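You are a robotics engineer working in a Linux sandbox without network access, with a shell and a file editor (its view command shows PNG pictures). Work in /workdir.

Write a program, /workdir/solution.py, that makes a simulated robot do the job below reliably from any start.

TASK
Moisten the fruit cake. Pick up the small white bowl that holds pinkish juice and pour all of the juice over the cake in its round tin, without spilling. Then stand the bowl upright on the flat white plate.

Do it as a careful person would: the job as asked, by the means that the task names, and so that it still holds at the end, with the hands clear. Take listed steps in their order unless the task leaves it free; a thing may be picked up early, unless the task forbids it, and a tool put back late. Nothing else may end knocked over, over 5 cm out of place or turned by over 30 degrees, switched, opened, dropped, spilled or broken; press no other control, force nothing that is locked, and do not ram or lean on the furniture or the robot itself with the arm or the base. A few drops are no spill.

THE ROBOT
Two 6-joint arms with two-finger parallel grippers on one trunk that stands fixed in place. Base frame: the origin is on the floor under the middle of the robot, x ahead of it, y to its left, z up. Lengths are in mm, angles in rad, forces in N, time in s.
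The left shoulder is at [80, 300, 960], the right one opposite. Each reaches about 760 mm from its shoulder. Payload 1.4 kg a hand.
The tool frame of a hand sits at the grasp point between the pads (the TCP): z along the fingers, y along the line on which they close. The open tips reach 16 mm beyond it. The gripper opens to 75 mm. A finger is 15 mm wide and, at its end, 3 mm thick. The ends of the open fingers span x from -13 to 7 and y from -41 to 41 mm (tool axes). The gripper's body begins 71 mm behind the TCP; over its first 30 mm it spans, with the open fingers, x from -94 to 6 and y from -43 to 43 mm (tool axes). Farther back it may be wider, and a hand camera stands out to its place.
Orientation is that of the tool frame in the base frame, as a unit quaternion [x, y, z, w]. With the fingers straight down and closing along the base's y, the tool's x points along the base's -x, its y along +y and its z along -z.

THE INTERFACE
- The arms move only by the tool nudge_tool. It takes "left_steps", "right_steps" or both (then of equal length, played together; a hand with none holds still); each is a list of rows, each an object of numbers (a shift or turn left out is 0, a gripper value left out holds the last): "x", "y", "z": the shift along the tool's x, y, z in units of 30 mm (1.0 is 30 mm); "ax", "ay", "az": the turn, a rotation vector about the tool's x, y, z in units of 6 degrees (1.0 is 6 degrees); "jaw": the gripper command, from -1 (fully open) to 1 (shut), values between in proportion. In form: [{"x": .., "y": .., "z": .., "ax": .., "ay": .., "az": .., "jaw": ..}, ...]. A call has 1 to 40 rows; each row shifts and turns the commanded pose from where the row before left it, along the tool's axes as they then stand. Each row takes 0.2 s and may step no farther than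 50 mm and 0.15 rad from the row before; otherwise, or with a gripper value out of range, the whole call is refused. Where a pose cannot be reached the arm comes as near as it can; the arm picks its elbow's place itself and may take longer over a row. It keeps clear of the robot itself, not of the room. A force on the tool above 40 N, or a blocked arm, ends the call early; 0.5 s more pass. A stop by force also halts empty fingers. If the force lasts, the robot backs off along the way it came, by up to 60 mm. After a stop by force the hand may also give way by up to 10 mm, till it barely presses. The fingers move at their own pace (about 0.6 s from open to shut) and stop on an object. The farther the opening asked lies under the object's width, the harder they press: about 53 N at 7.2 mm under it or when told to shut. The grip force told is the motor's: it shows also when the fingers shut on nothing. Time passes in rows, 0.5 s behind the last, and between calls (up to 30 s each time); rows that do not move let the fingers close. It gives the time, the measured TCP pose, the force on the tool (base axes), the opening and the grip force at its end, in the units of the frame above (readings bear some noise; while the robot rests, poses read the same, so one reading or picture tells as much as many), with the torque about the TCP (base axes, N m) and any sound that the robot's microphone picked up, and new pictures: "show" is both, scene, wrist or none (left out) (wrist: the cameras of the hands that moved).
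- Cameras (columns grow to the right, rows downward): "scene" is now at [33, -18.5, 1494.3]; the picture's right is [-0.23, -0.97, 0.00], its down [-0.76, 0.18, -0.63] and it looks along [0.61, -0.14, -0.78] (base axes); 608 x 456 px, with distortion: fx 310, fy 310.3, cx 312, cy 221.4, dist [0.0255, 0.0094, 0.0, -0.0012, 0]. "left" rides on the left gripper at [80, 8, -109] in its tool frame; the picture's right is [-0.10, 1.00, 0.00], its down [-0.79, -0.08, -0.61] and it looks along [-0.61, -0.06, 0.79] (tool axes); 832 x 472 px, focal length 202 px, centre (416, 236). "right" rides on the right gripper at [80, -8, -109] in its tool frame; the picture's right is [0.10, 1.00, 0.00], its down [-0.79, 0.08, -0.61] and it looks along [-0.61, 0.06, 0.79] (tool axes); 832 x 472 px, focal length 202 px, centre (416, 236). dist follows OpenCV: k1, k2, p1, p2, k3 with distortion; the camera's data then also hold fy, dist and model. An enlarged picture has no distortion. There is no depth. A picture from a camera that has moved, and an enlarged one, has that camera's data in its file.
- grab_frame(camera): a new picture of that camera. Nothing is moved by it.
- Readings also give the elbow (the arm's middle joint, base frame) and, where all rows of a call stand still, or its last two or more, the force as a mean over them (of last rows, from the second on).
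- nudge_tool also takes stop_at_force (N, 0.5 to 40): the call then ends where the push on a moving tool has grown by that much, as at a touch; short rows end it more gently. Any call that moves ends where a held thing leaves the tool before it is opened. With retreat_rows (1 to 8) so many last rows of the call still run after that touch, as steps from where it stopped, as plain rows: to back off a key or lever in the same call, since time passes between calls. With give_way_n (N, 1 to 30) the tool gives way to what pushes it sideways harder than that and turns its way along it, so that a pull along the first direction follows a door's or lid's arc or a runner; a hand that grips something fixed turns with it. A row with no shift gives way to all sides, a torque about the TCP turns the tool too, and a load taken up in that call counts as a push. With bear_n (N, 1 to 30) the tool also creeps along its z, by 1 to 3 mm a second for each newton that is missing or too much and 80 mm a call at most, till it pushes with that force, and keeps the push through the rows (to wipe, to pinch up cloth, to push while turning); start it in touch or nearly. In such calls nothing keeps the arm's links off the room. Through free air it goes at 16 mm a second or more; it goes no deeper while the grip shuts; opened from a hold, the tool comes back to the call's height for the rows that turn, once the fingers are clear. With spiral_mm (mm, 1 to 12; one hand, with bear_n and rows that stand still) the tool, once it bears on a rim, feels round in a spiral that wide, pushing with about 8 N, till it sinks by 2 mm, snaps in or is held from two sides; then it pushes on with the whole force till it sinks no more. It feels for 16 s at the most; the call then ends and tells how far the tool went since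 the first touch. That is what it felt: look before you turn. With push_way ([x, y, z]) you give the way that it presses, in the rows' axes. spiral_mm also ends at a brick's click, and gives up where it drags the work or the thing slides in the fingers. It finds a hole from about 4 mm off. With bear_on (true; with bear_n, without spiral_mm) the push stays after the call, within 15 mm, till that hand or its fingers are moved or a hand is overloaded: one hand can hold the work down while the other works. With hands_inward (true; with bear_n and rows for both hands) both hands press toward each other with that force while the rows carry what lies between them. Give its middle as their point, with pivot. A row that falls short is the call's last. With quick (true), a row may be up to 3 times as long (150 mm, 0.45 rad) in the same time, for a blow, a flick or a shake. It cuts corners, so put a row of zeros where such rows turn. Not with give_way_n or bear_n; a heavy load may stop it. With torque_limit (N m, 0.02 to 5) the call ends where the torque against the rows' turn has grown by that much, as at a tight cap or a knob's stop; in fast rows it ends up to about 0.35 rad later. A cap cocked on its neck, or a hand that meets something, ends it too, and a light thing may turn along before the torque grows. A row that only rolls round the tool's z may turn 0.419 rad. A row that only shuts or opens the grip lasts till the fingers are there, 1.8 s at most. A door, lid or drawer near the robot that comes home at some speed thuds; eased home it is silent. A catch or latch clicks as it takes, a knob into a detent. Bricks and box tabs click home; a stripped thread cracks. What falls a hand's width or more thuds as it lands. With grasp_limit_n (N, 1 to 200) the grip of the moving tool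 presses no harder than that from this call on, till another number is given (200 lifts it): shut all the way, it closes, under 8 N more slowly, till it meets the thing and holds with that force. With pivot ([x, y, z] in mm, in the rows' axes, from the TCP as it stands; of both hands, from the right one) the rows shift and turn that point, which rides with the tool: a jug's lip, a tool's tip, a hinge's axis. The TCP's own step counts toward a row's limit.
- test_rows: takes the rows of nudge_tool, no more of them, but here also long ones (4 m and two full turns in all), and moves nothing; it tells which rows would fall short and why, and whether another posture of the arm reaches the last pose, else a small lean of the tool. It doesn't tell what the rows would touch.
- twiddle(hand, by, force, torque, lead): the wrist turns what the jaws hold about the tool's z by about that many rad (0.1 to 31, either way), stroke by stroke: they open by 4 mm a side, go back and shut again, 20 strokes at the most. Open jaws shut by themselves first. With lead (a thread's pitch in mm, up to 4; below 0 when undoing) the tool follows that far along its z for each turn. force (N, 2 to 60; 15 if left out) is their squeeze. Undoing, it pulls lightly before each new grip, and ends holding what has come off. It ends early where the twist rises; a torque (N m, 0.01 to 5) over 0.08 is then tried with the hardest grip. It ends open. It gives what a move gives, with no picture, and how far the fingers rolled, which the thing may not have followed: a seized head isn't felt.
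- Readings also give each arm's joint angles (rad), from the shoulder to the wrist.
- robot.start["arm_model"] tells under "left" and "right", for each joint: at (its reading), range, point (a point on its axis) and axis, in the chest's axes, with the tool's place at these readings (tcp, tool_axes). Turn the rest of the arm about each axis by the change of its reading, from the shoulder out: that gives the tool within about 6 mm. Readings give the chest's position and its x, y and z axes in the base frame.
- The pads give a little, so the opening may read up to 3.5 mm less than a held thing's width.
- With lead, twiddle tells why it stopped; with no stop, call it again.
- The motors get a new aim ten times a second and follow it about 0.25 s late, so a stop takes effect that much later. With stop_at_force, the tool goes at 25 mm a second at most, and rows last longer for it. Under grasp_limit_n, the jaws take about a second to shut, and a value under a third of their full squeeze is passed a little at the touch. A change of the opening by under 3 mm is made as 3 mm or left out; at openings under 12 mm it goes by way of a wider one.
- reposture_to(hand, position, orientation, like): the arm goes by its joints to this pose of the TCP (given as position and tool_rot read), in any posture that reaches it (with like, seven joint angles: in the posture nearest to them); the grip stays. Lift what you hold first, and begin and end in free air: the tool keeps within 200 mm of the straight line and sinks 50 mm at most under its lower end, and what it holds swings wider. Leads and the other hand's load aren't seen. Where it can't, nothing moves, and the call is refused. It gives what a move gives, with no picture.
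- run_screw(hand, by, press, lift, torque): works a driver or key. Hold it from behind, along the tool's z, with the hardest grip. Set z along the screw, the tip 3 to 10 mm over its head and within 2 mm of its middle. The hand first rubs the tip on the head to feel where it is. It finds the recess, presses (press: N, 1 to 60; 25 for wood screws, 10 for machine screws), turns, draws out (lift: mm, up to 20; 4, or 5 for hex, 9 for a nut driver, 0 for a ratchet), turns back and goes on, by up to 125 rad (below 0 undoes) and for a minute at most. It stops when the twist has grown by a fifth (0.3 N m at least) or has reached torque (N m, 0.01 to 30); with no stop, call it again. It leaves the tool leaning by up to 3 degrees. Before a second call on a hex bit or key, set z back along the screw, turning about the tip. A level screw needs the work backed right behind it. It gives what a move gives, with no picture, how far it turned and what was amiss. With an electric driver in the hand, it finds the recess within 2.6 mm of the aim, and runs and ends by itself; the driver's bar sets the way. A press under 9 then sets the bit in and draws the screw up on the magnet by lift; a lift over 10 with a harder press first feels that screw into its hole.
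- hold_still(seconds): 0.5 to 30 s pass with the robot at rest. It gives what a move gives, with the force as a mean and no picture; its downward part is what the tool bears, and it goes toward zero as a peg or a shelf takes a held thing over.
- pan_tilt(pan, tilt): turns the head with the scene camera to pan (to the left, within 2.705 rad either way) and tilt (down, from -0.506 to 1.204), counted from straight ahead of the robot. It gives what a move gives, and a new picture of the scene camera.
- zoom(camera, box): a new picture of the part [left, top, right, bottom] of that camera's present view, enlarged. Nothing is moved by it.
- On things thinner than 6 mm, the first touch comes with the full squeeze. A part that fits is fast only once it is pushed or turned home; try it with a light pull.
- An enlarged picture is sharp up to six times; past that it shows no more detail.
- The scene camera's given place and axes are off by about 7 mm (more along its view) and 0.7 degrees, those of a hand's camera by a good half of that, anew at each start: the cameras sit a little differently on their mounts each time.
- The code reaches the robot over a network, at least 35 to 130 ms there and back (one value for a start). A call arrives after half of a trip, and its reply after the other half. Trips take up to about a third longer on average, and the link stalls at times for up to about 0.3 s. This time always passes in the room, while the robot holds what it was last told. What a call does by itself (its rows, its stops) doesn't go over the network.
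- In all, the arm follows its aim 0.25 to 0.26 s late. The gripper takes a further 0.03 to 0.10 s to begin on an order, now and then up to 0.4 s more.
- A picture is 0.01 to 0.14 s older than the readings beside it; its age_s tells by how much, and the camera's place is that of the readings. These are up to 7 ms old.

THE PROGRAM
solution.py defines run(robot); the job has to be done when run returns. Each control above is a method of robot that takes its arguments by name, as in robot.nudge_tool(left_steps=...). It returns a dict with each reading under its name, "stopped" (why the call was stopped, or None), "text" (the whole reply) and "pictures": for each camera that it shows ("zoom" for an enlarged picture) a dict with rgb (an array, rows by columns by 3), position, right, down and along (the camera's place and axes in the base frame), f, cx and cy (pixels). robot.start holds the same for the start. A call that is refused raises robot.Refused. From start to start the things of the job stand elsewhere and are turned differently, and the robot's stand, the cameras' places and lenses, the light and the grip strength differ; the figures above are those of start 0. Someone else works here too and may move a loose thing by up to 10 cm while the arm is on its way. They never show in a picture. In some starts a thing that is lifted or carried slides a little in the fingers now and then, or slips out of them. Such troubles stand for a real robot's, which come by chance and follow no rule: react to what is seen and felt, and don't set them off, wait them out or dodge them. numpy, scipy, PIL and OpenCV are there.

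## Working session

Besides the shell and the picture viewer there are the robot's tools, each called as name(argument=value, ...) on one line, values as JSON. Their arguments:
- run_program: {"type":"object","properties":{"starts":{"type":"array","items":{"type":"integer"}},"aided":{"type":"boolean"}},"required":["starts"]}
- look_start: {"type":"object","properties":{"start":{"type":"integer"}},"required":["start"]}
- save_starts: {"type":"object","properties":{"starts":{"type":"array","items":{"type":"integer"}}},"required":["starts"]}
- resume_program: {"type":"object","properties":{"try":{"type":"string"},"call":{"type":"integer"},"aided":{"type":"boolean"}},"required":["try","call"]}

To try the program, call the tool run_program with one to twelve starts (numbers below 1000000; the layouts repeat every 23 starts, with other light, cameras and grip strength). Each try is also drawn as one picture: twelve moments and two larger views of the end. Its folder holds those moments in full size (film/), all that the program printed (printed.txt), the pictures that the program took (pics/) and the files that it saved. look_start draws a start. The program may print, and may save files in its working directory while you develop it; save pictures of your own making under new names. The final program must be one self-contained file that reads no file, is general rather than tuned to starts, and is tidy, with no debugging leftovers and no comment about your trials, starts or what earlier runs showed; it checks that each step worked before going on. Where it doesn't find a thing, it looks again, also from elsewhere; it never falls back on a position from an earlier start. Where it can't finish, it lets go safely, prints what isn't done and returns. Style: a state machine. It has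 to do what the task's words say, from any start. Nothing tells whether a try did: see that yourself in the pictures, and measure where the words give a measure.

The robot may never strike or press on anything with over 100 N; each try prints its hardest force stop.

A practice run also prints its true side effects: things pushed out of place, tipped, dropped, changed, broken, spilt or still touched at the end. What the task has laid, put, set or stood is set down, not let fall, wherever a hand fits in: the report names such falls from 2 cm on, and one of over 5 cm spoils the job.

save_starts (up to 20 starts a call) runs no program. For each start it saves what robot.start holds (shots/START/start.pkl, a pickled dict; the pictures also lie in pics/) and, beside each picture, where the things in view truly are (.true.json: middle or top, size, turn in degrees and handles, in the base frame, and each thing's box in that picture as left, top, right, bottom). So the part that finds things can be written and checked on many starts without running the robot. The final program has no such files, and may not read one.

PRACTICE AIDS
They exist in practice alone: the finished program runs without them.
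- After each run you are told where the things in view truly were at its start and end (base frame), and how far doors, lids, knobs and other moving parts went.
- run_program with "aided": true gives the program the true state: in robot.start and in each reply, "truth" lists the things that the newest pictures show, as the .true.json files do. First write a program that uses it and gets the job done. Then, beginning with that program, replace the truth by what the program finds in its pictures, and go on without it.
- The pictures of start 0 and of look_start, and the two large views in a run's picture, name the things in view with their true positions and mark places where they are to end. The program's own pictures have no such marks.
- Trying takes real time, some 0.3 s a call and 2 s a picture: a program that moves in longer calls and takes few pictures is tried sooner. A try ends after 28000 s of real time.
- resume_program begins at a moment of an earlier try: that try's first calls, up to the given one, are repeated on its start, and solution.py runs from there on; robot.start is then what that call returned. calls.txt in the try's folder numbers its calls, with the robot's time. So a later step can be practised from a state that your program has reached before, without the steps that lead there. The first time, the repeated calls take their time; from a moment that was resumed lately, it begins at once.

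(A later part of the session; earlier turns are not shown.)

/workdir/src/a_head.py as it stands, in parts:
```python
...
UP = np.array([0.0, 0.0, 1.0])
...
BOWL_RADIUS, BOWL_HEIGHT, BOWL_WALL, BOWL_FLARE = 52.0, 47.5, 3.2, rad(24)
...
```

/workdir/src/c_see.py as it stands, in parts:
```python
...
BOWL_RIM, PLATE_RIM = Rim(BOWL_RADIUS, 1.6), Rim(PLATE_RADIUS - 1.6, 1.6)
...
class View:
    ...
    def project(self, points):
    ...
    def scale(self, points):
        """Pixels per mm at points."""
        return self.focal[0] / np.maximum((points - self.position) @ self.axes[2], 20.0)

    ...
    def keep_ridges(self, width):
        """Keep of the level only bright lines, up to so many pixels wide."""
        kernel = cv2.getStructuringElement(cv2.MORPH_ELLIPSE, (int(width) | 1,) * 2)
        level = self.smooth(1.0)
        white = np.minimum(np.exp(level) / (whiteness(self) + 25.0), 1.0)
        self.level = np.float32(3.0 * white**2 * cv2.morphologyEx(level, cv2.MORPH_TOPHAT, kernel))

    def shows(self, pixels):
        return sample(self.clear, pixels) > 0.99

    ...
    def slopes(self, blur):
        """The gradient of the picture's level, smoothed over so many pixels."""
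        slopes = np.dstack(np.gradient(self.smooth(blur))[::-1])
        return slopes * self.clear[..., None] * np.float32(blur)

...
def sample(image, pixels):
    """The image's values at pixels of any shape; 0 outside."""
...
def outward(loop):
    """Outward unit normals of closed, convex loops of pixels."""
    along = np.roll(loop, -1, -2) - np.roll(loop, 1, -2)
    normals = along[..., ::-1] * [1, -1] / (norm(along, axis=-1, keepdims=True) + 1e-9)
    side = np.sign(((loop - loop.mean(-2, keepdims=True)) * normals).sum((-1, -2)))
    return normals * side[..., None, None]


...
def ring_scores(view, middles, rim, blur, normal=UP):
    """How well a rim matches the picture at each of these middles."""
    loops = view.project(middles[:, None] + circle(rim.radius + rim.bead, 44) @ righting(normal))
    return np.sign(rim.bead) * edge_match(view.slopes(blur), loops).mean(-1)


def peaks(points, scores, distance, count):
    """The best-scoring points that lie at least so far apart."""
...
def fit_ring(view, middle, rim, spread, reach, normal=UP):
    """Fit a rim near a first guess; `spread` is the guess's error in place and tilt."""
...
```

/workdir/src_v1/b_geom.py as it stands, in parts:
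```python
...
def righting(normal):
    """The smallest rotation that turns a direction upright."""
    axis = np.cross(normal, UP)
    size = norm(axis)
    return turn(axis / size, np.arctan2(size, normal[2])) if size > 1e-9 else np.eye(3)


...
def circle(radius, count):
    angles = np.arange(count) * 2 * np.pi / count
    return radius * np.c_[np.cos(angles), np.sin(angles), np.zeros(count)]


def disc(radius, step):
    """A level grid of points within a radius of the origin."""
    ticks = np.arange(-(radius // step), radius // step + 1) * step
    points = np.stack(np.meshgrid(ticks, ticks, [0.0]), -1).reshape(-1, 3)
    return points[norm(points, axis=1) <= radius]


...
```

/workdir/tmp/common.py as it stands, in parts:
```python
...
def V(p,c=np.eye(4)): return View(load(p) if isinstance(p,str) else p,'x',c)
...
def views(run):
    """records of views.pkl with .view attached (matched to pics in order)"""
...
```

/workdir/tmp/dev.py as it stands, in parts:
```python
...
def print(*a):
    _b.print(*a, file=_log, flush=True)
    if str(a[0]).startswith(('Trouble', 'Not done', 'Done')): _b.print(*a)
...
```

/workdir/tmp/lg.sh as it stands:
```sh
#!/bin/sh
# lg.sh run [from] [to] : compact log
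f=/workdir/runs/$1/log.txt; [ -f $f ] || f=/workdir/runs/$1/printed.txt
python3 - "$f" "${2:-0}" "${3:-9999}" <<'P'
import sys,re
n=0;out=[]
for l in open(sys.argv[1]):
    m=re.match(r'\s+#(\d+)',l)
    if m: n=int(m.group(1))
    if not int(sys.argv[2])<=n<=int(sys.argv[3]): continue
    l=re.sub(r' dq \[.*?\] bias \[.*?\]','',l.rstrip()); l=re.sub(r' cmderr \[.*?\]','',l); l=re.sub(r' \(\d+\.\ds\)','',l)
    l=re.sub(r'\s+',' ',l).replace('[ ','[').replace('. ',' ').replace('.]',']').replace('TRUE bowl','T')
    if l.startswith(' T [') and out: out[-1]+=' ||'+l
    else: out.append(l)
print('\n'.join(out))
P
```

View /workdir/tmp/o.png

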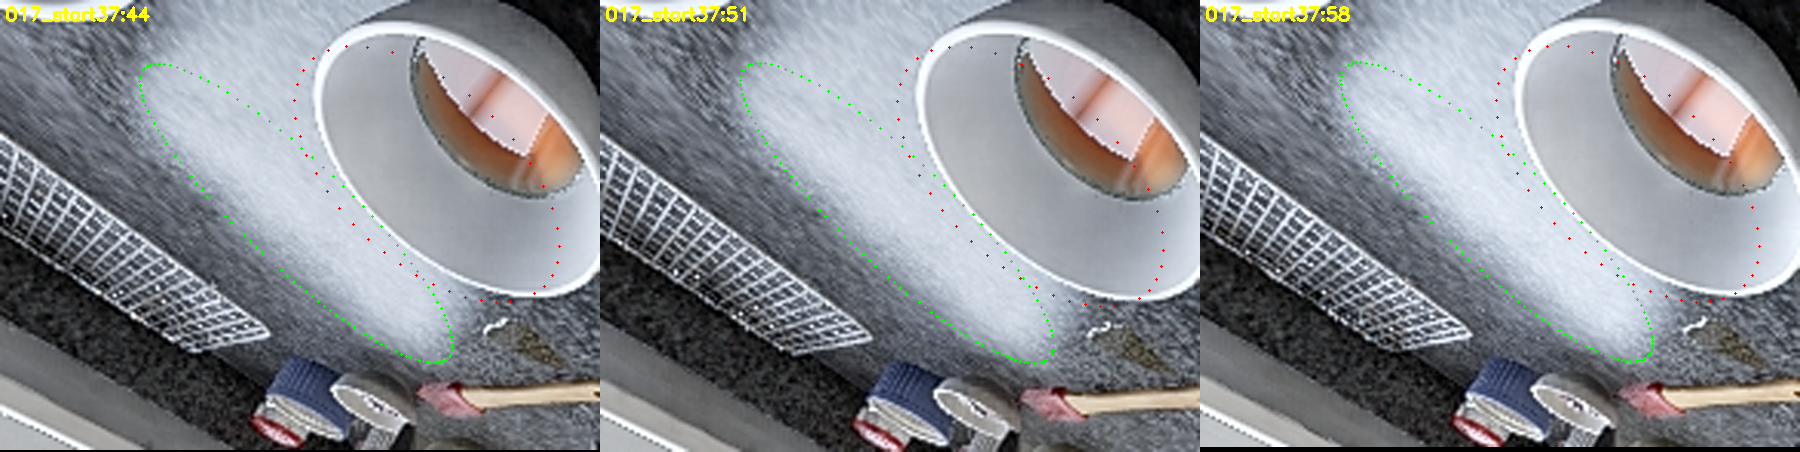

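```bash
cd /workdir; cat > tmp/t13.py <<'E'
exec(open('/workdir/tmp/common.py').read())
import copy
from multiprocessing import Pool
def quality(view,ring,rim):
    pts=ring.middle+circle(rim.radius,120)@righting(ring.normal);px=view.project(pts);n=outward(px)
    px=px+n*rim.bead*view.scale(pts)[:,None];n=n*np.sign(rim.bead)
    steps=np.arange(-1,1.1,.5)
    sl=sample(view.slopes(.9),px[:,None]+steps[:,None]*n[:,None]);fall=np.maximum(-(sl*n[:,None]).sum(-1),0);fall=(fall**3/((sl**2).sum(-1)+1e-9)).max(1)
    sh=view.shows(px)
    return np.percentile(fall[sh],[10,30,50]) if sh.any() else np.zeros(3), sh.mean()
def cands(view, middle, rim, search, rise, tilt, normal=UP):
    step = max(search / 20.0, 3.0)
    lifts = np.arange(-(rise // step), rise // step + 1) * step
    middles = (middle + disc(search, step)[:, None] + lifts[:, None] * UP).reshape(-1, 3)
    blur = float(np.clip(0.6 * step * view.scale(middle), 1.5, 4))
    out=[]
    rv=copy.copy(view); rv.keep_ridges(2.5*BOWL_WALL*view.scale(middle)+2)
    for tag,w in(('L',view),('R',rv)):
        scores = ring_scores(w, middles, rim, blur, normal)
        for k,g in enumerate(peaks(middles, scores, 3*step, 4)):
            out.append((tag+str(k),fit_ring(view, g, rim, (15.0, tilt), 4.0 * blur, normal)))
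    return out
def job(run):
    out=[]
    vs,pics=views(run)
    for v in vs:
        if v['kind']=='ring' and v['camera'] in('left','right') and v['radius']<110 and 'clear' in v:
            w=V(v['pic'],v['correction']);w.clear=np.unpackbits(v['clear'])[:w.clear.size].reshape(w.clear.shape).astype(np.float32)
            rim=BOWL_RIM if v['radius']<60 else PLATE_RIM
            cs=[(t,r,*quality(w,r,rim)) for t,r in cands(w,v['guess'],rim,*v['args'])]
            b=max(cs,key=lambda c:c[2][1]*c[1].support)
            same=[c[0] for c in cs if norm(c[1].middle-b[1].middle)<3]
            wrong=[c for c in cs if norm(c[1].middle-b[1].middle)>8]
            o=max(wrong,key=lambda c:c[1].support) if wrong else None
            out.append(f"{run} {v['n']} R{v['radius']:.0f} sup {b[1].support:.2f} q {(b[2]*100).round()} sh {b[3]:.2f} {''.join(same):16s} off {b[1].middle-v['guess']}"+(f" || {o[1].support:.2f} q {(o[2]*100).round()}" if o else ''))
    return out
with Pool(2) as p:
    for o in p.map(job,[os.path.basename(d) for d in sorted(glob.glob('/workdir/runs/01[2-9]_*'))]): print('\n'.join(o))
E
time python3 tmp/t13.py
```

```text
012_start14 11 R52 sup 0.74 q [ 0.  5. 11.] sh 0.67 L0               off [-23.6  26.5 -20.9] || 0.71 q [0. 3. 8.]
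012_start14 17 R52 sup 0.64 q [ 0.  8. 21.] sh 1.00 L3               off [ 32.3 -32.5  29.8] || 0.66 q [ 0.  6. 23.]
012_start14 23 R52 sup 0.68 q [ 0.  7. 22.] sh 1.00 L0R3             off [ 29.5 -25.8  31. ] || 0.77 q [ 0.  5. 14.]
012_start18 11 R52 sup 0.99 q [ 6.  8. 16.] sh 1.00 L0L1L2R0R1R2R3   off [ 5.5  5.4 20.1] || 0.57 q [0. 0. 4.]
012_start18 32 R98 sup 1.00 q [26. 33. 37.] sh 0.62 L0L1L2L3R0R3     off [-9.   0.8  2.6] || 0.63 q [0. 2. 3.]
013_start12 10 R52 sup 1.00 q [11. 21. 26.] sh 1.00 L0L1L2R0R1R2R3   off [  7.7 -11.8 -17.4] || 0.71 q [ 0.  9. 15.]
013_start12 37 R98 sup 1.00 q [23. 30. 33.] sh 0.65 L0L1L2L3R0R1     off [ 1.5 -1.7  2.6] || 0.39 q [0. 0. 1.]
013_start14 10 R52 sup 1.00 q [ 8. 15. 20.] sh 1.00 L0L1L2R0R1R2R3   off [  1.8  13.5 -31.2] || 0.68 q [ 0.  6. 21.]
013_start14 16 R52 sup 0.97 q [ 9. 16. 19.] sh 1.00 L0L1L2R0R1R2R3   off [ -3.6   2.9 -14. ] || 0.79 q [ 2. 16. 25.]
013_start14 24 R52 sup 0.72 q [ 3. 12. 24.] sh 1.00 L2               off [-19.3  43.  -20.2] || 0.76 q [ 1.  9. 21.]
013_start17 10 R52 sup 0.93 q [ 1.  4. 11.] sh 1.00 L1R0R1R2         off [  6.9 -21.6  -7.2] || 0.76 q [0. 4. 6.]
013_start17 32 R98 sup 1.00 q [25. 31. 35.] sh 0.59 L0L1L2L3R3       off [-2.4 -1.8  2.3] || 0.49 q [0. 1. 3.]
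013_start19 10 R52 sup 1.00 q [13. 19. 25.] sh 1.00 L0L1L2L3R1R2     off [-10.4  19.3  39.9] || 0.53 q [0. 0. 2.]
013_start19 37 R98 sup 1.00 q [22. 31. 35.] sh 0.78 L0L1L2L3R0R1     off [1.6 3.9 5.4] || 0.53 q [ 0.  0. 27.]
013_start20 10 R52 sup 1.00 q [13. 21. 27.] sh 1.00 L0L1L2L3R0R1R2R3 off [-8.   7.9 -5.5]
013_start20 38 R98 sup 0.54 q [0. 0. 2.] sh 1.00 L0R0R1           off [-10.1 -85.6  21.4] || 0.51 q [0. 0. 2.]
013_start20 41 R98 sup 0.85 q [1. 2. 7.] sh 0.67 L0L3R1           off [ 7.  -5.1 -2.5] || 0.63 q [0. 1. 8.]
013_start21 10 R52 sup 1.00 q [ 3.  7. 17.] sh 1.00 L0R0R2R3         off [-7.1 19.7 13.2] || 0.72 q [1. 2. 6.]
013_start21 35 R98 sup 1.00 q [27. 34. 42.] sh 0.72 L0L1L2L3R1R3     off [0.9 4.8 5.3] || 0.36 q [0. 0. 0.]
013_start22 10 R52 sup 1.00 q [11. 18. 25.] sh 1.00 L0L2L3R0R2       off [-8.3 12.1 19.7] || 0.82 q [ 5. 10. 17.]
013_start22 38 R98 sup 1.00 q [31. 37. 42.] sh 0.62 L0L1L2L3R1       off [2.  2.9 1.6] || 0.44 q [0. 1. 2.]
013_start9 10 R52 sup 1.00 q [11. 20. 24.] sh 1.00 L0L1L2R0R1R2R3   off [-5.1 17.3 -7.4] || 0.74 q [ 0.  7. 21.]
013_start9 39 R98 sup 1.00 q [34. 38. 41.] sh 0.72 L0L1L2L3R0R1R3   off [ 2.7  3.7 -2.2] || 0.51 q [ 0.  0. 29.]
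014_start12 10 R52 sup 1.00 q [12. 20. 25.] sh 1.00 L0L1L2R0R1R2R3   off [  8.6 -11.7 -17.6] || 0.78 q [ 0. 10. 18.]
014_start12 38 R98 sup 1.00 q [26. 32. 35.] sh 0.65 L0L1L2R0R1R2     off [ 2.1 -2.8  3.1] || 0.87 q [ 2. 21. 32.]
014_start19 10 R52 sup 1.00 q [11. 19. 24.] sh 1.00 L0L1L2R0R3       off [-10.9  19.3  40.3] || 0.69 q [ 0.  5. 21.]
014_start19 37 R98 sup 1.00 q [23. 31. 35.] sh 0.80 L0L1L2L3R0R1     off [1.5 3.5 5.5] || 0.55 q [ 0.  0. 28.]
014_start20 10 R52 sup 1.00 q [14. 20. 26.] sh 1.00 L0L1L2L3R0R1R2R3 off [-7.5  7.6 -5.6]
014_start20 36 R98 sup 0.61 q [0. 0. 5.] sh 0.55 L3               off [97.5 68.9  3.5] || 0.59 q [0. 0. 5.]
014_start20 38 R98 sup 0.79 q [1. 2. 6.] sh 0.65 L0L1R0R1         off [ 8.7 -4.9 -3.3] || 0.66 q [0. 1. 8.]
014_start20 40 R98 sup 0.96 q [2. 2. 8.] sh 0.60 L0L1R0R1R2       off [ 4.4 -1.5  1.8] || 0.35 q [0. 0. 0.]
014_start4 10 R52 sup 1.00 q [ 6. 17. 21.] sh 1.00 L0R0R2           off [-3.2 24.  29.3] || 0.62 q [0. 2. 5.]
014_start4 35 R98 sup 1.00 q [27. 35. 39.] sh 0.64 L0L1L2L3R0R1R3   off [0.8 2.7 4.6] || 0.24 q [0. 0. 0.]
015_start14 10 R52 sup 1.00 q [ 7. 15. 18.] sh 1.00 L1R0R1R2R3       off [ -4.8  16.4 -44.6] || 0.75 q [ 1.  6. 22.]
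015_start14 22 R52 sup 1.00 q [ 8. 15. 20.] sh 1.00 L0L1L2L3R0R1R2   off [ 2.3 -2.3  2.8] || 0.84 q [ 2.  5. 19.]
015_start14 35 R52 sup 1.00 q [ 8. 15. 22.] sh 1.00 L0L1L2R0R1R2R3   off [ 1.9 -0.8  2.3] || 0.83 q [ 2.  6. 21.]
015_start14 48 R52 sup 1.00 q [ 9. 15. 22.] sh 1.00 L0L1L2L3R0R1R2   off [-13.2   5.4 -32.3] || 0.75 q [ 0.  6. 19.]
015_start15 10 R52 sup 1.00 q [ 5.  7. 11.] sh 1.00 L0L1R0R1R3       off [-14.4   9.2   5.4] || 0.78 q [1. 4. 6.]
015_start15 40 R52 sup 1.00 q [ 4. 10. 19.] sh 1.00 L1R0R2R3         off [  6.1 -14.9 -26.1] || 0.74 q [1. 3. 5.]
015_start15 82 R52 sup 1.00 q [ 4. 11. 19.] sh 1.00 L0L1L2R0R1R2R3   off [-15.   -2.7  -2.5] || 0.76 q [1. 3. 4.]
015_start15 94 R98 sup 0.72 q [ 0.  5. 19.] sh 0.78 L0L1L2R0R1       off [-1.1  3.3 -1.6] || 0.45 q [0. 0. 1.]
015_start15 96 R98 sup 0.79 q [ 1.  8. 22.] sh 0.84 L0L1L2R0R1R2     off [-0.2  6.  -0.9] || 0.45 q [0. 0. 1.]
015_start15 98 R98 sup 0.99 q [ 2.  8. 27.] sh 0.82 L0L1L2L3R0R1     off [-0.4  7.7  0. ] || 0.35 q [0. 0. 1.]
015_start2 10 R52 sup 1.00 q [ 6.  9. 13.] sh 1.00 L0L1R0R1R2       off [-11.7  -5.3 -13.5] || 0.76 q [ 2.  5. 11.]
015_start2 37 R98 sup 0.92 q [ 2.  4. 17.] sh 0.66 L0L1L2L3R0R1     off [-5.6  2.1 -9.9] || 0.29 q [0. 0. 1.]
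015_start37 10 R52 sup 1.00 q [ 5.  9. 16.] sh 1.00 L0R0R1R2         off [-17.1  23.  -42.2] || 0.72 q [ 0.  6. 19.]
015_start37 22 R52 sup 1.00 q [ 5. 15. 18.] sh 1.00 L0L1L2L3R0R1R2R3 off [ 0.  -0.5  0.2]
015_start37 33 R52 sup 1.00 q [ 6. 14. 17.] sh 1.00 L0L1L2L3R0R1R2R3 off [ 0.  -0.2  0.5]
015_start37 45 R52 sup 1.00 q [ 6. 13. 18.] sh 1.00 L0L1L3R0R1R2     off [0.1 0.4 0.8] || 0.88 q [ 3.  6. 17.]
016_start14 10 R52 sup 1.00 q [ 8. 15. 19.] sh 1.00 L3R0R1R2R3       off [ -5.1  16.5 -44.4] || 0.75 q [ 0.  4. 22.]
016_start14 13 R52 sup 1.00 q [12. 17. 20.] sh 1.00 L0L1L2L3R0R1R2R3 off [ 9.2 -3.3  7.4]
016_start14 19 R52 sup 1.00 q [ 7. 14. 19.] sh 1.00 L0L1L2L3R0R1     off [12.6 -7.7 -4.1] || 0.78 q [ 0.  9. 26.]
016_start14 28 R52 sup 0.86 q [ 1. 10. 11.] sh 1.00 R2               off [-39.9  55.1  49.2] || 0.86 q [ 0.  8. 11.]
016_start14 36 R52 sup 1.00 q [ 8. 13. 21.] sh 1.00 L0L1L2L3R0R1R2R3 off [ -9.1  -1.9 -26. ]
016_start14 38 R52 sup 0.56 q [0. 1. 5.] sh 1.00 L1               off [-22.9   5.4 -17.6] || 0.51 q [0. 0. 2.]
016_start14 46 R52 sup 0.71 q [ 0. 10. 21.] sh 1.00 R1               off [-33.2  46.3   7.2] || 0.76 q [0. 5. 9.]
016_start14 54 R52 sup 0.70 q [ 0.  1. 17.] sh 1.00 L0R0R1           off [-16.6   5.3  28. ] || 0.68 q [ 0.  1. 16.]
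016_start18 10 R52 sup 0.99 q [ 6. 11. 21.] sh 1.00 L0L1L2R0R1R2R3   off [-0.6  0.9  6.6] || 0.63 q [ 0.  2. 20.]
016_start18 13 R52 sup 1.00 q [ 3.  7. 12.] sh 1.00 L0L2R0R1         off [ 0.1 -1.  -0.8] || 0.79 q [1. 3. 5.]
016_start18 31 R98 sup 1.00 q [27. 32. 37.] sh 0.56 L0L1L2L3R0       off [-5.6  4.9  1.8] || 0.57 q [0. 1. 3.]
016_start37 10 R52 sup 1.00 q [ 5.  9. 15.] sh 1.00 L0R0R1           off [-17.1  22.7 -42.5] || 0.81 q [ 0. 10. 18.]
016_start37 13 R52 sup 1.00 q [13. 16. 17.] sh 1.00 L0L1L2L3R0R1R2R3 off [ 7.2 -1.2  5. ]
016_start37 15 R52 sup 1.00 q [13. 15. 18.] sh 1.00 L0L1L2L3R0R1R2R3 off [ 6.5 -3.5  4.1]
016_start37 28 R52 sup 1.00 q [13. 17. 21.] sh 1.00 L0L1L2L3R0R1R2R3 off [-13.8   1.  -18.4]
016_start37 30 R52 sup 1.00 q [ 8. 13. 18.] sh 1.00 L0L1L2L3R0       off [13.6 -4.  20.3] || 0.47 q [0. 0. 2.]
016_start37 37 R52 sup 0.87 q [ 0.  9. 11.] sh 1.00 L1L2             off [-15.4  64.8  29.8] || 0.72 q [0. 2. 8.]
016_start37 45 R52 sup 1.00 q [10. 15. 19.] sh 1.00 L0L1L2R0R1R2     off [-25.8   6.3 -41.2] || 0.78 q [ 1.  6. 13.]
016_start37 47 R52 sup 0.52 q [0. 1. 2.] sh 1.00 R2               off [ 26.6   5.1 -25.2] || 0.46 q [0. 0. 2.]
016_start37 55 R52 sup 0.86 q [ 1.  9. 10.] sh 1.00 L0               off [-34.3  54.9  71.4] || 0.86 q [ 1.  8. 11.]
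016_start37 63 R52 sup 1.00 q [ 7. 14. 16.] sh 1.00 L0L1L2L3R0R1R2R3 off [ -6.6   3.5 -29.5]
016_start37 69 R52 sup 0.57 q [0. 1. 3.] sh 1.00 L1               off [-8.2  1.7  6.9] || 0.51 q [0. 0. 2.]
016_start37 77 R52 sup 0.89 q [ 1.  8. 10.] sh 1.00 R3               off [-35.8  63.8  56.7] || 0.85 q [ 1.  7. 10.]
017_start14 10 R52 sup 1.00 q [ 7. 15. 18.] sh 1.00 L0R0R1R2         off [ -6.1  16.4 -44.6] || 0.79 q [ 2.  7. 13.]
017_start14 13 R52 sup 1.00 q [16. 19. 20.] sh 1.00 L0L1L2L3R0R1R2R3 off [10.4 -3.3  8.2]
017_start14 43 R52 sup 0.99 q [ 5.  9. 13.] sh 1.00 L0R0R1R2         off [-27.5  -2.8   2.4] || 0.77 q [0. 3. 5.]
017_start14 46 R52 sup 1.00 q [ 8. 11. 14.] sh 1.00 L0L1L3R0R1R3     off [-0.8 -2.8 -2.2] || 0.83 q [ 1. 10. 13.]
017_start14 67 R98 sup 1.00 q [27. 30. 33.] sh 0.87 L0L1L2L3R0R2     off [-4.6  2.   4.4] || 0.70 q [ 0.  3. 28.]
017_start20 10 R52 sup 1.00 q [ 7. 19. 23.] sh 1.00 L0L1L2L3R0R1R2R3 off [-13.5   9.7 -20.6]
017_start20 13 R52 sup 1.00 q [12. 15. 19.] sh 1.00 L0L1L2R0R1R2R3   off [2.4 0.9 2.2] || 0.83 q [ 1. 10. 14.]
017_start20 36 R98 sup 0.55 q [0. 1. 8.] sh 0.53 R3               off [99.2 74.  -0.8] || 0.53 q [0. 1. 2.]
017_start20 38 R98 sup 0.94 q [1. 2. 8.] sh 0.60 R0R1             off [  1.5  -4.2 -16.2] || 0.65 q [1. 2. 8.]
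017_start20 40 R98 sup 0.99 q [ 2.  4. 10.] sh 0.57 L0L3R0R2         off [  2.6  -3.2 -13.1] || 0.65 q [0. 1. 3.]
017_start37 10 R52 sup 1.00 q [ 5.  9. 15.] sh 1.00 L0R0R1           off [-17.   22.8 -43.2] || 0.75 q [ 0.  8. 19.]
017_start37 13 R52 sup 1.00 q [13. 15. 18.] sh 1.00 L0L1L2L3R0R1R2R3 off [ 6.8 -1.2  5.6]
017_start37 44 R52 sup 1.00 q [ 3.  9. 19.] sh 1.00 R0R1R3           off [-19.1   0.7   0.3] || 0.81 q [1. 4. 7.]
017_start37 51 R52 sup 1.00 q [ 4.  9. 18.] sh 1.00 R0R2             off [-19.1   0.6   0.1] || 0.74 q [1. 4. 6.]
017_start37 58 R52 sup 0.99 q [ 3.  8. 19.] sh 1.00 R0               off [-18.7   0.3  -0.2] || 0.78 q [1. 4. 6.]
real	0m59.527s
user	1m45.178s
sys	0m4.865s
```

```bash
cd /workdir; sh tmp/lg.sh 017_start37 8 29 | cut -c1-200; echo; sh tmp/lg.sh 017_start20 30 60 | cut -c1-200; cat runs/017_start37/calls.txt | sed -n 10,24p | cut -c1-160; cat tmp/t9.py; ls runs/017_start37
```

```text
 #8 zoom {'camera': 'scene', 'box': [268, 150, 338, 202]} t=None
 seek_ring: R52 [750.2 31.9 951.1] off [0.5 -1.3 -1.5] tilt [0.3 0.4] sup 1.00
 juice_share: 0.257 wall 1.00
== approach
 best_plan: left finger 1 lean 60 skew 14 yaw 205 pours False cost 13.07
 #9 l 20r t=25.6 at [593.5 74.1 1050.5] spare 11 w 50.0 F 6
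 #10 l 1r t=26.4 at [593.4 74 1050.3] spare 10 w 50.0 F 6
 seek_ring: R52 [737.8 54.9 904.3] off [-17 22.8 -43.2] tilt [6.7 -2.1] sup 1.00
 offsets [-0.3 -4 6.7 -7.8 0 1.2] middle [760.8 40.5 947.5]
 best_plan: left finger 1 lean 60 skew 28 yaw 190 pours False cost 14.96
== aim
 #11 l 11r t=30.3 at [684.1 55.1 1022.3] spare 10 w 56.0 F 2
 #12 l 4r t=31.8 at [687.3 53.9 1016.2] spare 9 w 56.0 F 5
 #13 l 1r t=32.6 at [687.3 53.9 1015.9] spare 9 w 56.0 F 2
 seek_ring: R52 [767.7 39.3 953 ] off [6.8 -1.2 5.5] tilt [1.4 -0.2] sup 1.00
 offsets [-0 -3.8 8 -9.7 -1 2.2] middle [770.8 38 947.5]
 best_plan: left finger 1 lean 63 skew 40 yaw 185 pours False cost 18.67
== take
 #14 l 15r t=36.7 at [725 33.9 945.2] spare 4 w 61.0 F 4
 #15 l 4r t=38.2 at [721.7 35.1 938.8] spare 7 w 61.0 F 10
 #16 l 4r t=39.6 at [724 33.8 939.1] spare 5 w 61.0 F 7
 #17 l 6r t=41.9 at [727.8 33.7 945.7] spare 5 w 3.9 F 1 || T [745 59 932] tilt 26
== lift
 #18 l 10r t=44.5 at [715.6 39.7 967.4] spare 13 w 3.8 F 6 || T [735 63 931] tilt 25 | est [750.4 74.5 953.2] tilt 3
 #19 l 6r t=46.4 at [700.9 45.3 947.7] spare 14 w 3.8 F 3 || T [728 65 931] tilt 22 | est [734.1 80.5 931 ] tilt 3
 TRUE MOVED side plate [507 228 910] -> [506 230 910]
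 #20 l 8r t=48.6 at [704.6 43.6 960.2] spare 12 w 3.8 F 4 || T [730 63 943] tilt 24 | est [738.3 78.5 944 ] tilt 2
 #21 l 6r t=50.5 at [708.6 42.6 972.7] spare 13 w 3.8 F 4 || T [735 60 958] tilt 26 | est [743 77.2 957.3] tilt 1
 #22 l 8r t=52.7 at [682.8 61.8 1046.6] spare 16 w 3.8 F 4 || T [713 77 1035] tilt 27 | est [717.6 96.5 1030.5] tilt 2
== carry_to_counter
== set_down
 #23 l 15r t=56.4 at [528.7 -24.1 1054.5] spare 81 w 3.8 F 4 || T [570 -20 1050] tilt 25 | est [566.5 7.1 1038.1] tilt 0
 #24 l 7r t=58.4 at [527.5 -24.1 1009.1] spare 108 w 3.8 F 1 || T [571 -21 1005] tilt 27 | est [565.5 7 993 ] tilt 2
 #25 l 6r t=60.2 at [528.8 -24.2 994.9] spare 109 w 3.8 F 1 || T [572 -21 990] tilt 26 | est [566.5 7.1 978.5] tilt 1
 #26 l 2r t=61.3 at [528.1 -23.2 992.3] spare 109 w 3.8 F 1 || T [572 -20 987] tilt 25 | est [565.6 8.5 976 ] tilt 0
 #27 l 7r t=63.4 at [528.4 -23.6 961.8] spare 119 w 3.8 F 1 || T [573 -20 955] tilt 25 | est [565.8 8.1 945.3] tilt 0
 #28 l 4r t=64.8 at [527.7 -24.3 953.7] spare 122 w 3.8 F 1 || T [572 -21 947] tilt 25 | est [565.1 7.4 937.4] tilt 0
 #29 l 2r t=65.8 at [527.7 -24.6 950.6] spare 123 w 3.8 F 2 || T [573 -22 944] tilt 25 | est [565.2 7 934.2] tilt 0

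 #30 l 26r t=81.7 at [415.6 -218.7 1053.2] spare 23 w 6.3 F 8 || T [457 -222 1044] tilt 5 | est [462.7 -218.7 1041.1] tilt 1
== inspect
 #31 pan_tilt {'pan': 0.0, 'tilt': 0.85} t=82.7 || T [457 -222 1044] tilt 5 | est [462.7 -218.7 1041.1] tilt 1
 best_showing: [417.7 -173.5 1076.1] tilt 14
 #32 l 16r t=86.6 at [388.5 -140.5 1069.9] spare 25 w 6.3 F 9 || T [415 -177 1075] tilt 18 | est [423.7 -174.1 1071.4] tilt 17
 #33 l 6r t=88.3 at [387.8 -141.2 1057.4] spare 24 w 6.3 F 3 || T [414 -178 1061] tilt 16 | est [422.8 -175.1 1057.2] tilt 15
 #34 zoom {'camera': 'scene', 'box': [331, 176, 445, 261]} t=None || T [414 -178 1061] tilt 16 | est [422.8 -175.1 1057.2] tilt 15
 seek_ring: R52 [423.4 -179.5 1072.6] off [5.9 -7.1 -6.8] tilt [-13.8 10 ] sup 0.80
 juice_share: 0.000 wall 0.82
== carry_to_plate
 #35 l 27r t=95.0 at [399.6 194.4 1048.8] spare 219 w 6.3 F 3 || T [425 226 1054] tilt 6 | est [427.8 232.1 1036.5] tilt 1
 #36 l 1r t=95.7 at [399.6 194.5 1048.8] spare 219 w 6.3 F 3 || T [425 226 1054] tilt 6 | est [427.8 232.2 1036.5] tilt 1
 seek_ring: R98 [549.4 180.9 944.6] off [59.6 -32.8 24.6] tilt [3.9 -2 ] sup 0.53
 #37 l 7r t=98.3 at [359.7 210.8 1091.5] spare 196 w 6.3 F 5 || T [381 246 1097] tilt 5 | est [387.5 248.8 1079 ] tilt 0
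 #38 l 1r t=99.1 at [359.8 210.7 1091.6] spare 196 w 6.3 F 4 || T [381 245 1097] tilt 5 | est [387.6 248.7 1079.2] tilt 0
 seek_ring: R98 [489.4 211.4 907.1] off [-0.4 -2.4 -12.9] tilt [0.2 -0.4] sup 0.79
 #39 l 7r t=101.6 at [322.3 224.2 1142.5] spare 158 w 6.3 F 5 || T [340 260 1147] tilt 5 | est [350 262.2 1130 ] tilt 1
 #40 l 1r t=102.4 at [322.3 224.2 1142.6] spare 158 w 6.3 F 4 || T [340 260 1147] tilt 5 | est [350 262.2 1130.1] tilt 1
 seek_ring: R98 [494.2 209 905.3] off [4.4 -4.8 -14.7] tilt [0.1 0.1] sup 1.00
== set_down
 #41 l 11r t=105.6 at [463.2 170.4 1043.5] spare 178 w 6.3 F 4 || T [490 204 1045] tilt 4 | est [490.8 208.4 1030.8] tilt 1
 #42 l 7r t=107.6 at [466.5 168.4 997 ] spare 211 w 6.3 F 2 || T [496 201 998] tilt 5 | est [494.2 206.4 984.5] tilt 1
 #43 l 4r t=109.0 at [467 170.1 993.4] spare 212 w 6.3 F 1 || T [497 203 995] tilt 5 | est [494.4 208.5 981.1] tilt 0
 #44 l 1r t=109.8 at [467 170.1 993.3] spare 213 w 6.3 F 1 || T [497 203 995] tilt 5 | est [494.4 208.5 981 ] tilt 0
 still_there: True R98 off [0.6 -4.8 2.5] flat [5.3 -6.5 0 ] sup 0.63
 #45 l 7r t=112.1 at [467.1 169.9 964.4] spare 230 w 6.3 F 2 || T [498 202 965] tilt 5 | est [494.4 208.2 952.1] tilt 0
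 #46 l 6r t=113.9 at [467.5 169.7 956 ] spare 234 w 6.3 F 1 || T [499 202 956] tilt 5 | est [494.8 208.1 943.9] tilt 0
 #47 l 4r t=115.2 at [466.8 169.7 951.3] spare 237 w 6.3 F 2 || T [499 202 952] tilt 5 | est [494.2 208.1 939.2] tilt 0
 #48 l 4r t=116.6 at [467 169.7 947.6] spare 239 w 6.3 F 1 || T [499 202 948] tilt 5 | est [494.4 208 935.3] tilt 0
 #49 l 4r t=118.0 at [466.3 170.2 943.2] spare 242 w 6.3 F 2 || T [499 202 943] tilt 5 | est [493.7 208.5 930.9] tilt 0
 #50 l 4r t=119.3 at [467.4 169.4 939.4] spare 243 w 6.3 F 2 || T [500 201 939] tilt 5 | est [494.7 207.8 927.1] tilt 0
 #51 l 4r t=120.7 at [467.8 169.2 935.3] spare 245 w 6.3 F 2 || T [501 201 935] tilt 5 | est [495.1 207.6 923.1] tilt 0
 #52 l 4r t=122.1 at [467.6 169.8 933.4] spare 247 w 6.3 F 1 || T [501 201 933] tilt 6 | est [495 208.1 921.2] tilt 0
 #53 l 4r t=123.5 at [470.4 168.4 933.2] spare 248 w 6.3 F 2 || T [504 200 933] tilt 7 | est [498 206.7 921.3] tilt 1
 #54 l 4r t=124.8 at [472.2 168.3 933.5] spare 250 w 6.3 F 3 || T [506 199 933] tilt 7 | est [499.9 206.5 921.8] tilt 2
== let_go
 #55 l 6r t=126.8 at [472.3 168.6 933.6] spare 250 w 44.4 F 2 || T [510 199 931] tilt 0
 #56 l 14r t=130.2 at [456.7 174.9 1004.1] spare 227 w 44.4 F 4
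== survey
 #57 l 8r t=132.3 at [430.7 183.8 1054.3] spare 207 w 44.4 F 4
 #58 l 15r t=135.9 at [269.2 566.1 1148.2] spare 187 w 75.1 F 3
 #59 pan_tilt {'pan': 0.0, 'tilt': 0.85} t=137.0
 seek_ring: R118 [513.1 -196.5 968.8] off [-10.9 3.5 -6.2] tilt [-0.1 -0.3] sup 1.00
 find_plate: [490.9 213.9 920 ]
 #60 zoom {'camera': 'scene', 'box': [199, 195, 289, 262]} t=None
 seek_ring: R52 [515.6 202.1 952.1] off [16.5 -4.7 7.3] tilt [0.9 -0.5] sup 1.00
 juice_share: 0.000 wall 1.00
Done: the juice is on the cake and the bowl stands on the plate.
10 26.4 s nudge_tool
11 30.3 s nudge_tool
12 31.8 s nudge_tool
13 32.6 s nudge_tool
14 36.7 s nudge_tool
15 38.2 s nudge_tool
16 39.6 s nudge_tool
17 41.9 s nudge_tool
18 44.5 s nudge_tool
19 46.4 s nudge_tool
20 48.6 s nudge_tool
21 50.5 s nudge_tool
22 52.7 s nudge_tool
23 56.4 s nudge_tool
24 58.4 s nudge_tool
exec(open('tmp/common.py').read())
r=FakeRobot(14);a=Arm(r,'left',1.);b=Arm(r,'right',-1.)
T=truth(14);v=V(start(14)['pictures']['scene'])
L=Layout(np.r_[T['small bowl'][:2],947.5],UP,np.r_[T['cake tin'][:2],TIN_TOP],np.r_[T['side plate'][:2],PLATE_TOP],None);L.clutter=find_clutter(v,L.bowl,L.tin,L.plate)
for off,sh in (([0,0,1.5,0,0,0],0),([-0.3,-4,6.8,-8,.1,1.3],15),([0,-3.8,7.9,-9.6,-1,2.2],24),([0,-3.6,8.1,-9.8,-1,2.2],31),([0,-3.6,8.1,-9.8,-1,2.2],38)):
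    a.offsets=rad(off);LL=L.moved(np.array([sh,-2.,0]))
    p=best_plan([a],LL,False)
    if not p: print(sh,None);continue
    j,sp=a.joints(p.tool(LL));print(sh,p.finger,np.degrees([p.lean,p.skew,p.yaw]),p.pours,'cost %.1f'%p.cost,'spare %.0f'%sp,np.degrees(j),'counter gap %.0f'%gap(p.tool(LL),hand_balls(a,44),LL.solids()[-1:]),'things %.0f'%gap(p.tool(LL),hand_balls(a,44),LL.solids()[:-1]),a.joints(p.tool(LL,[100.,80,40]))[1],a.joints(p.overlook(LL))[1])
calls.txt
film
film.png
log.txt
pics
printed.txt
raw.pkl
solution.py
views.pkl
```

```bash
cd /workdir; cat > solution.py <<'E'
def show(tag,r):
    print(tag, r['time'], r['left_position'], r['left_gripper_width'], r['left_gripper_force'], [(t.get('centre'),t.get('tilt')) for t in r.get('truth',[]) if t['name']=='small bowl'], r['stopped'])
def run(robot):
    r=robot.nudge_tool(left_steps=[{'x':0}], show='both'); show('start',r)
    for lim in (2,4,7.5,20,60):
        r=robot.nudge_tool(left_steps=[{'jaw':1}]+[{'x':0}]*7, grasp_limit_n=lim, show='both'); show(lim,r)
E
```

```text
(no output)
```

resume_program(try="017_start37", call=16, aided=true)

```text
start 37: the program ran to its end; ended at 56 s after 6 calls; force stops 0; side effects: juice bowl is still touched; picture: runs/018_start37/film.png
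truly, at the start (base frame, mm): small bowl middle [747.0, 37.0, 925.0], turned -21.0 degrees; cake tin middle [587.0, -247.0, 937.0], turned -102.0 degrees; plate top [508.0, 228.0, 906.0], turned -176.0 degrees; side plate middle [508.0, 228.0, 910.0], turned -176.0 degrees; teaspoon middle [530.0, 449.0, 906.0], turned -90.0 degrees; fruit cake middle [588.0, -247.0, 930.0]; top drawer middle [632.0, 450.0, 779.0], slid to 0.0 (shut 0.0, open 475.0); right middle cupboard door middle [434.0, -299.0, 511.0], turned to 0.0 degrees (shut 0.0, open 108.0); second drawer middle [632.0, 450.0, 635.0], slid to 0.0 (shut 0.0, open 475.0)
truly, at the end (base frame, mm): small bowl middle [744.0, 57.0, 932.0], turned 23.0 degrees; cake tin middle [587.0, -247.0, 937.0], turned -102.0 degrees; plate top [508.0, 228.0, 906.0], turned -176.0 degrees; pastry brush middle [762.0, 155.0, 906.0], turned 4.0 degrees; cherry dish middle [922.0, 145.0, 915.0], turned -90.0 degrees; side plate middle [508.0, 228.0, 910.0], turned -176.0 degrees; fruit cake middle [588.0, -247.0, 930.0]; almond dish middle [915.0, 260.0, 915.0], turned -90.0 degrees; sugar pot middle [1028.0, 135.0, 923.0], turned -90.0 degrees; raisin pot middle [1025.0, 255.0, 923.0], turned -90.0 degrees; cooling rack middle [1090.0, -150.0, 909.0], turned -89.0 degrees; teaspoon middle [530.0, 449.0, 906.0], turned -90.0 degrees; top drawer middle [632.0, 450.0, 779.0], slid to 0.0 (shut 0.0, open 475.0)
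truly, parts that move: top drawer slides from 0 (shut) to 475 (open) mm: 0 at the start, 0 to 0 on the way, 0 at the end; right middle cupboard door turns from 0 (shut) to 108 (open) degrees: 0 at the start, 0 to 0 on the way, 0 at the end; second drawer slides from 0 (shut) to 475 (open) mm: 0 at the start, 0 to 0 on the way, 0 at the end
start 40.5 [716.6, 38.5, 921.4] 61.1 0.5 [([747.0, 37.0, 925.0], 0)] None
2 46.5 [718.8, 38.3, 925.7] 4.8 5.9 [([741.0, 58.0, 932.0], 28)] None
4 48.8 [718.8, 38.2, 925.6] 4.8 5.4 [([741.0, 58.0, 932.0], 28)] None
7.5 51.0 [718.8, 38.2, 925.6] 4.8 5.8 [([741.0, 58.0, 932.0], 28)] None
20 53.3 [719.0, 38.1, 925.9] 4.4 18.3 [([742.0, 58.0, 932.0], 28)] None
60 55.6 [720.6, 37.4, 926.0] 4.1 50.2 [([744.0, 57.0, 932.0], 28)] None
```

```bash
cd /workdir; ls runs/018_start37/pics runs/018_start37/film; python3 - <<'E'
import cv2,glob,numpy as np
L=sorted(glob.glob('/workdir/runs/018_start37/pics/*left.png'))
ims=[cv2.imread(p) for p in (L[-6],L[-5],L[-1])]
cv2.imwrite('/workdir/tmp/o.png',np.vstack(ims)); print(L)
E
```

```text
runs/018_start37/film:
00_0s.png
01_7s.png
02_16s.png
03_26s.png
04_32s.png
05_38s.png
06_47s.png
07_49s.png
08_51s.png
09_53s.png
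10_56s.png
11_56s.png

runs/018_start37/pics:
023_left.json
023_left.png
023_scene.json
023_scene.png
024_left.json
024_left.png
024_scene.json
024_scene.png
025_left.json
025_left.png
025_scene.json
025_scene.png
026_left.json
026_left.png
026_scene.json
026_scene.png
027_left.json
027_left.png
027_scene.json
027_scene.png
028_left.json
028_left.png
028_scene.json
028_scene.png
['/workdir/runs/018_start37/pics/023_left.png', '/workdir/runs/018_start37/pics/024_left.png', '/workdir/runs/018_start37/pics/025_left.png', '/workdir/runs/018_start37/pics/026_left.png', '/workdir/runs/018_start37/pics/027_left.png', '/workdir/runs/018_start37/pics/028_left.png']
```

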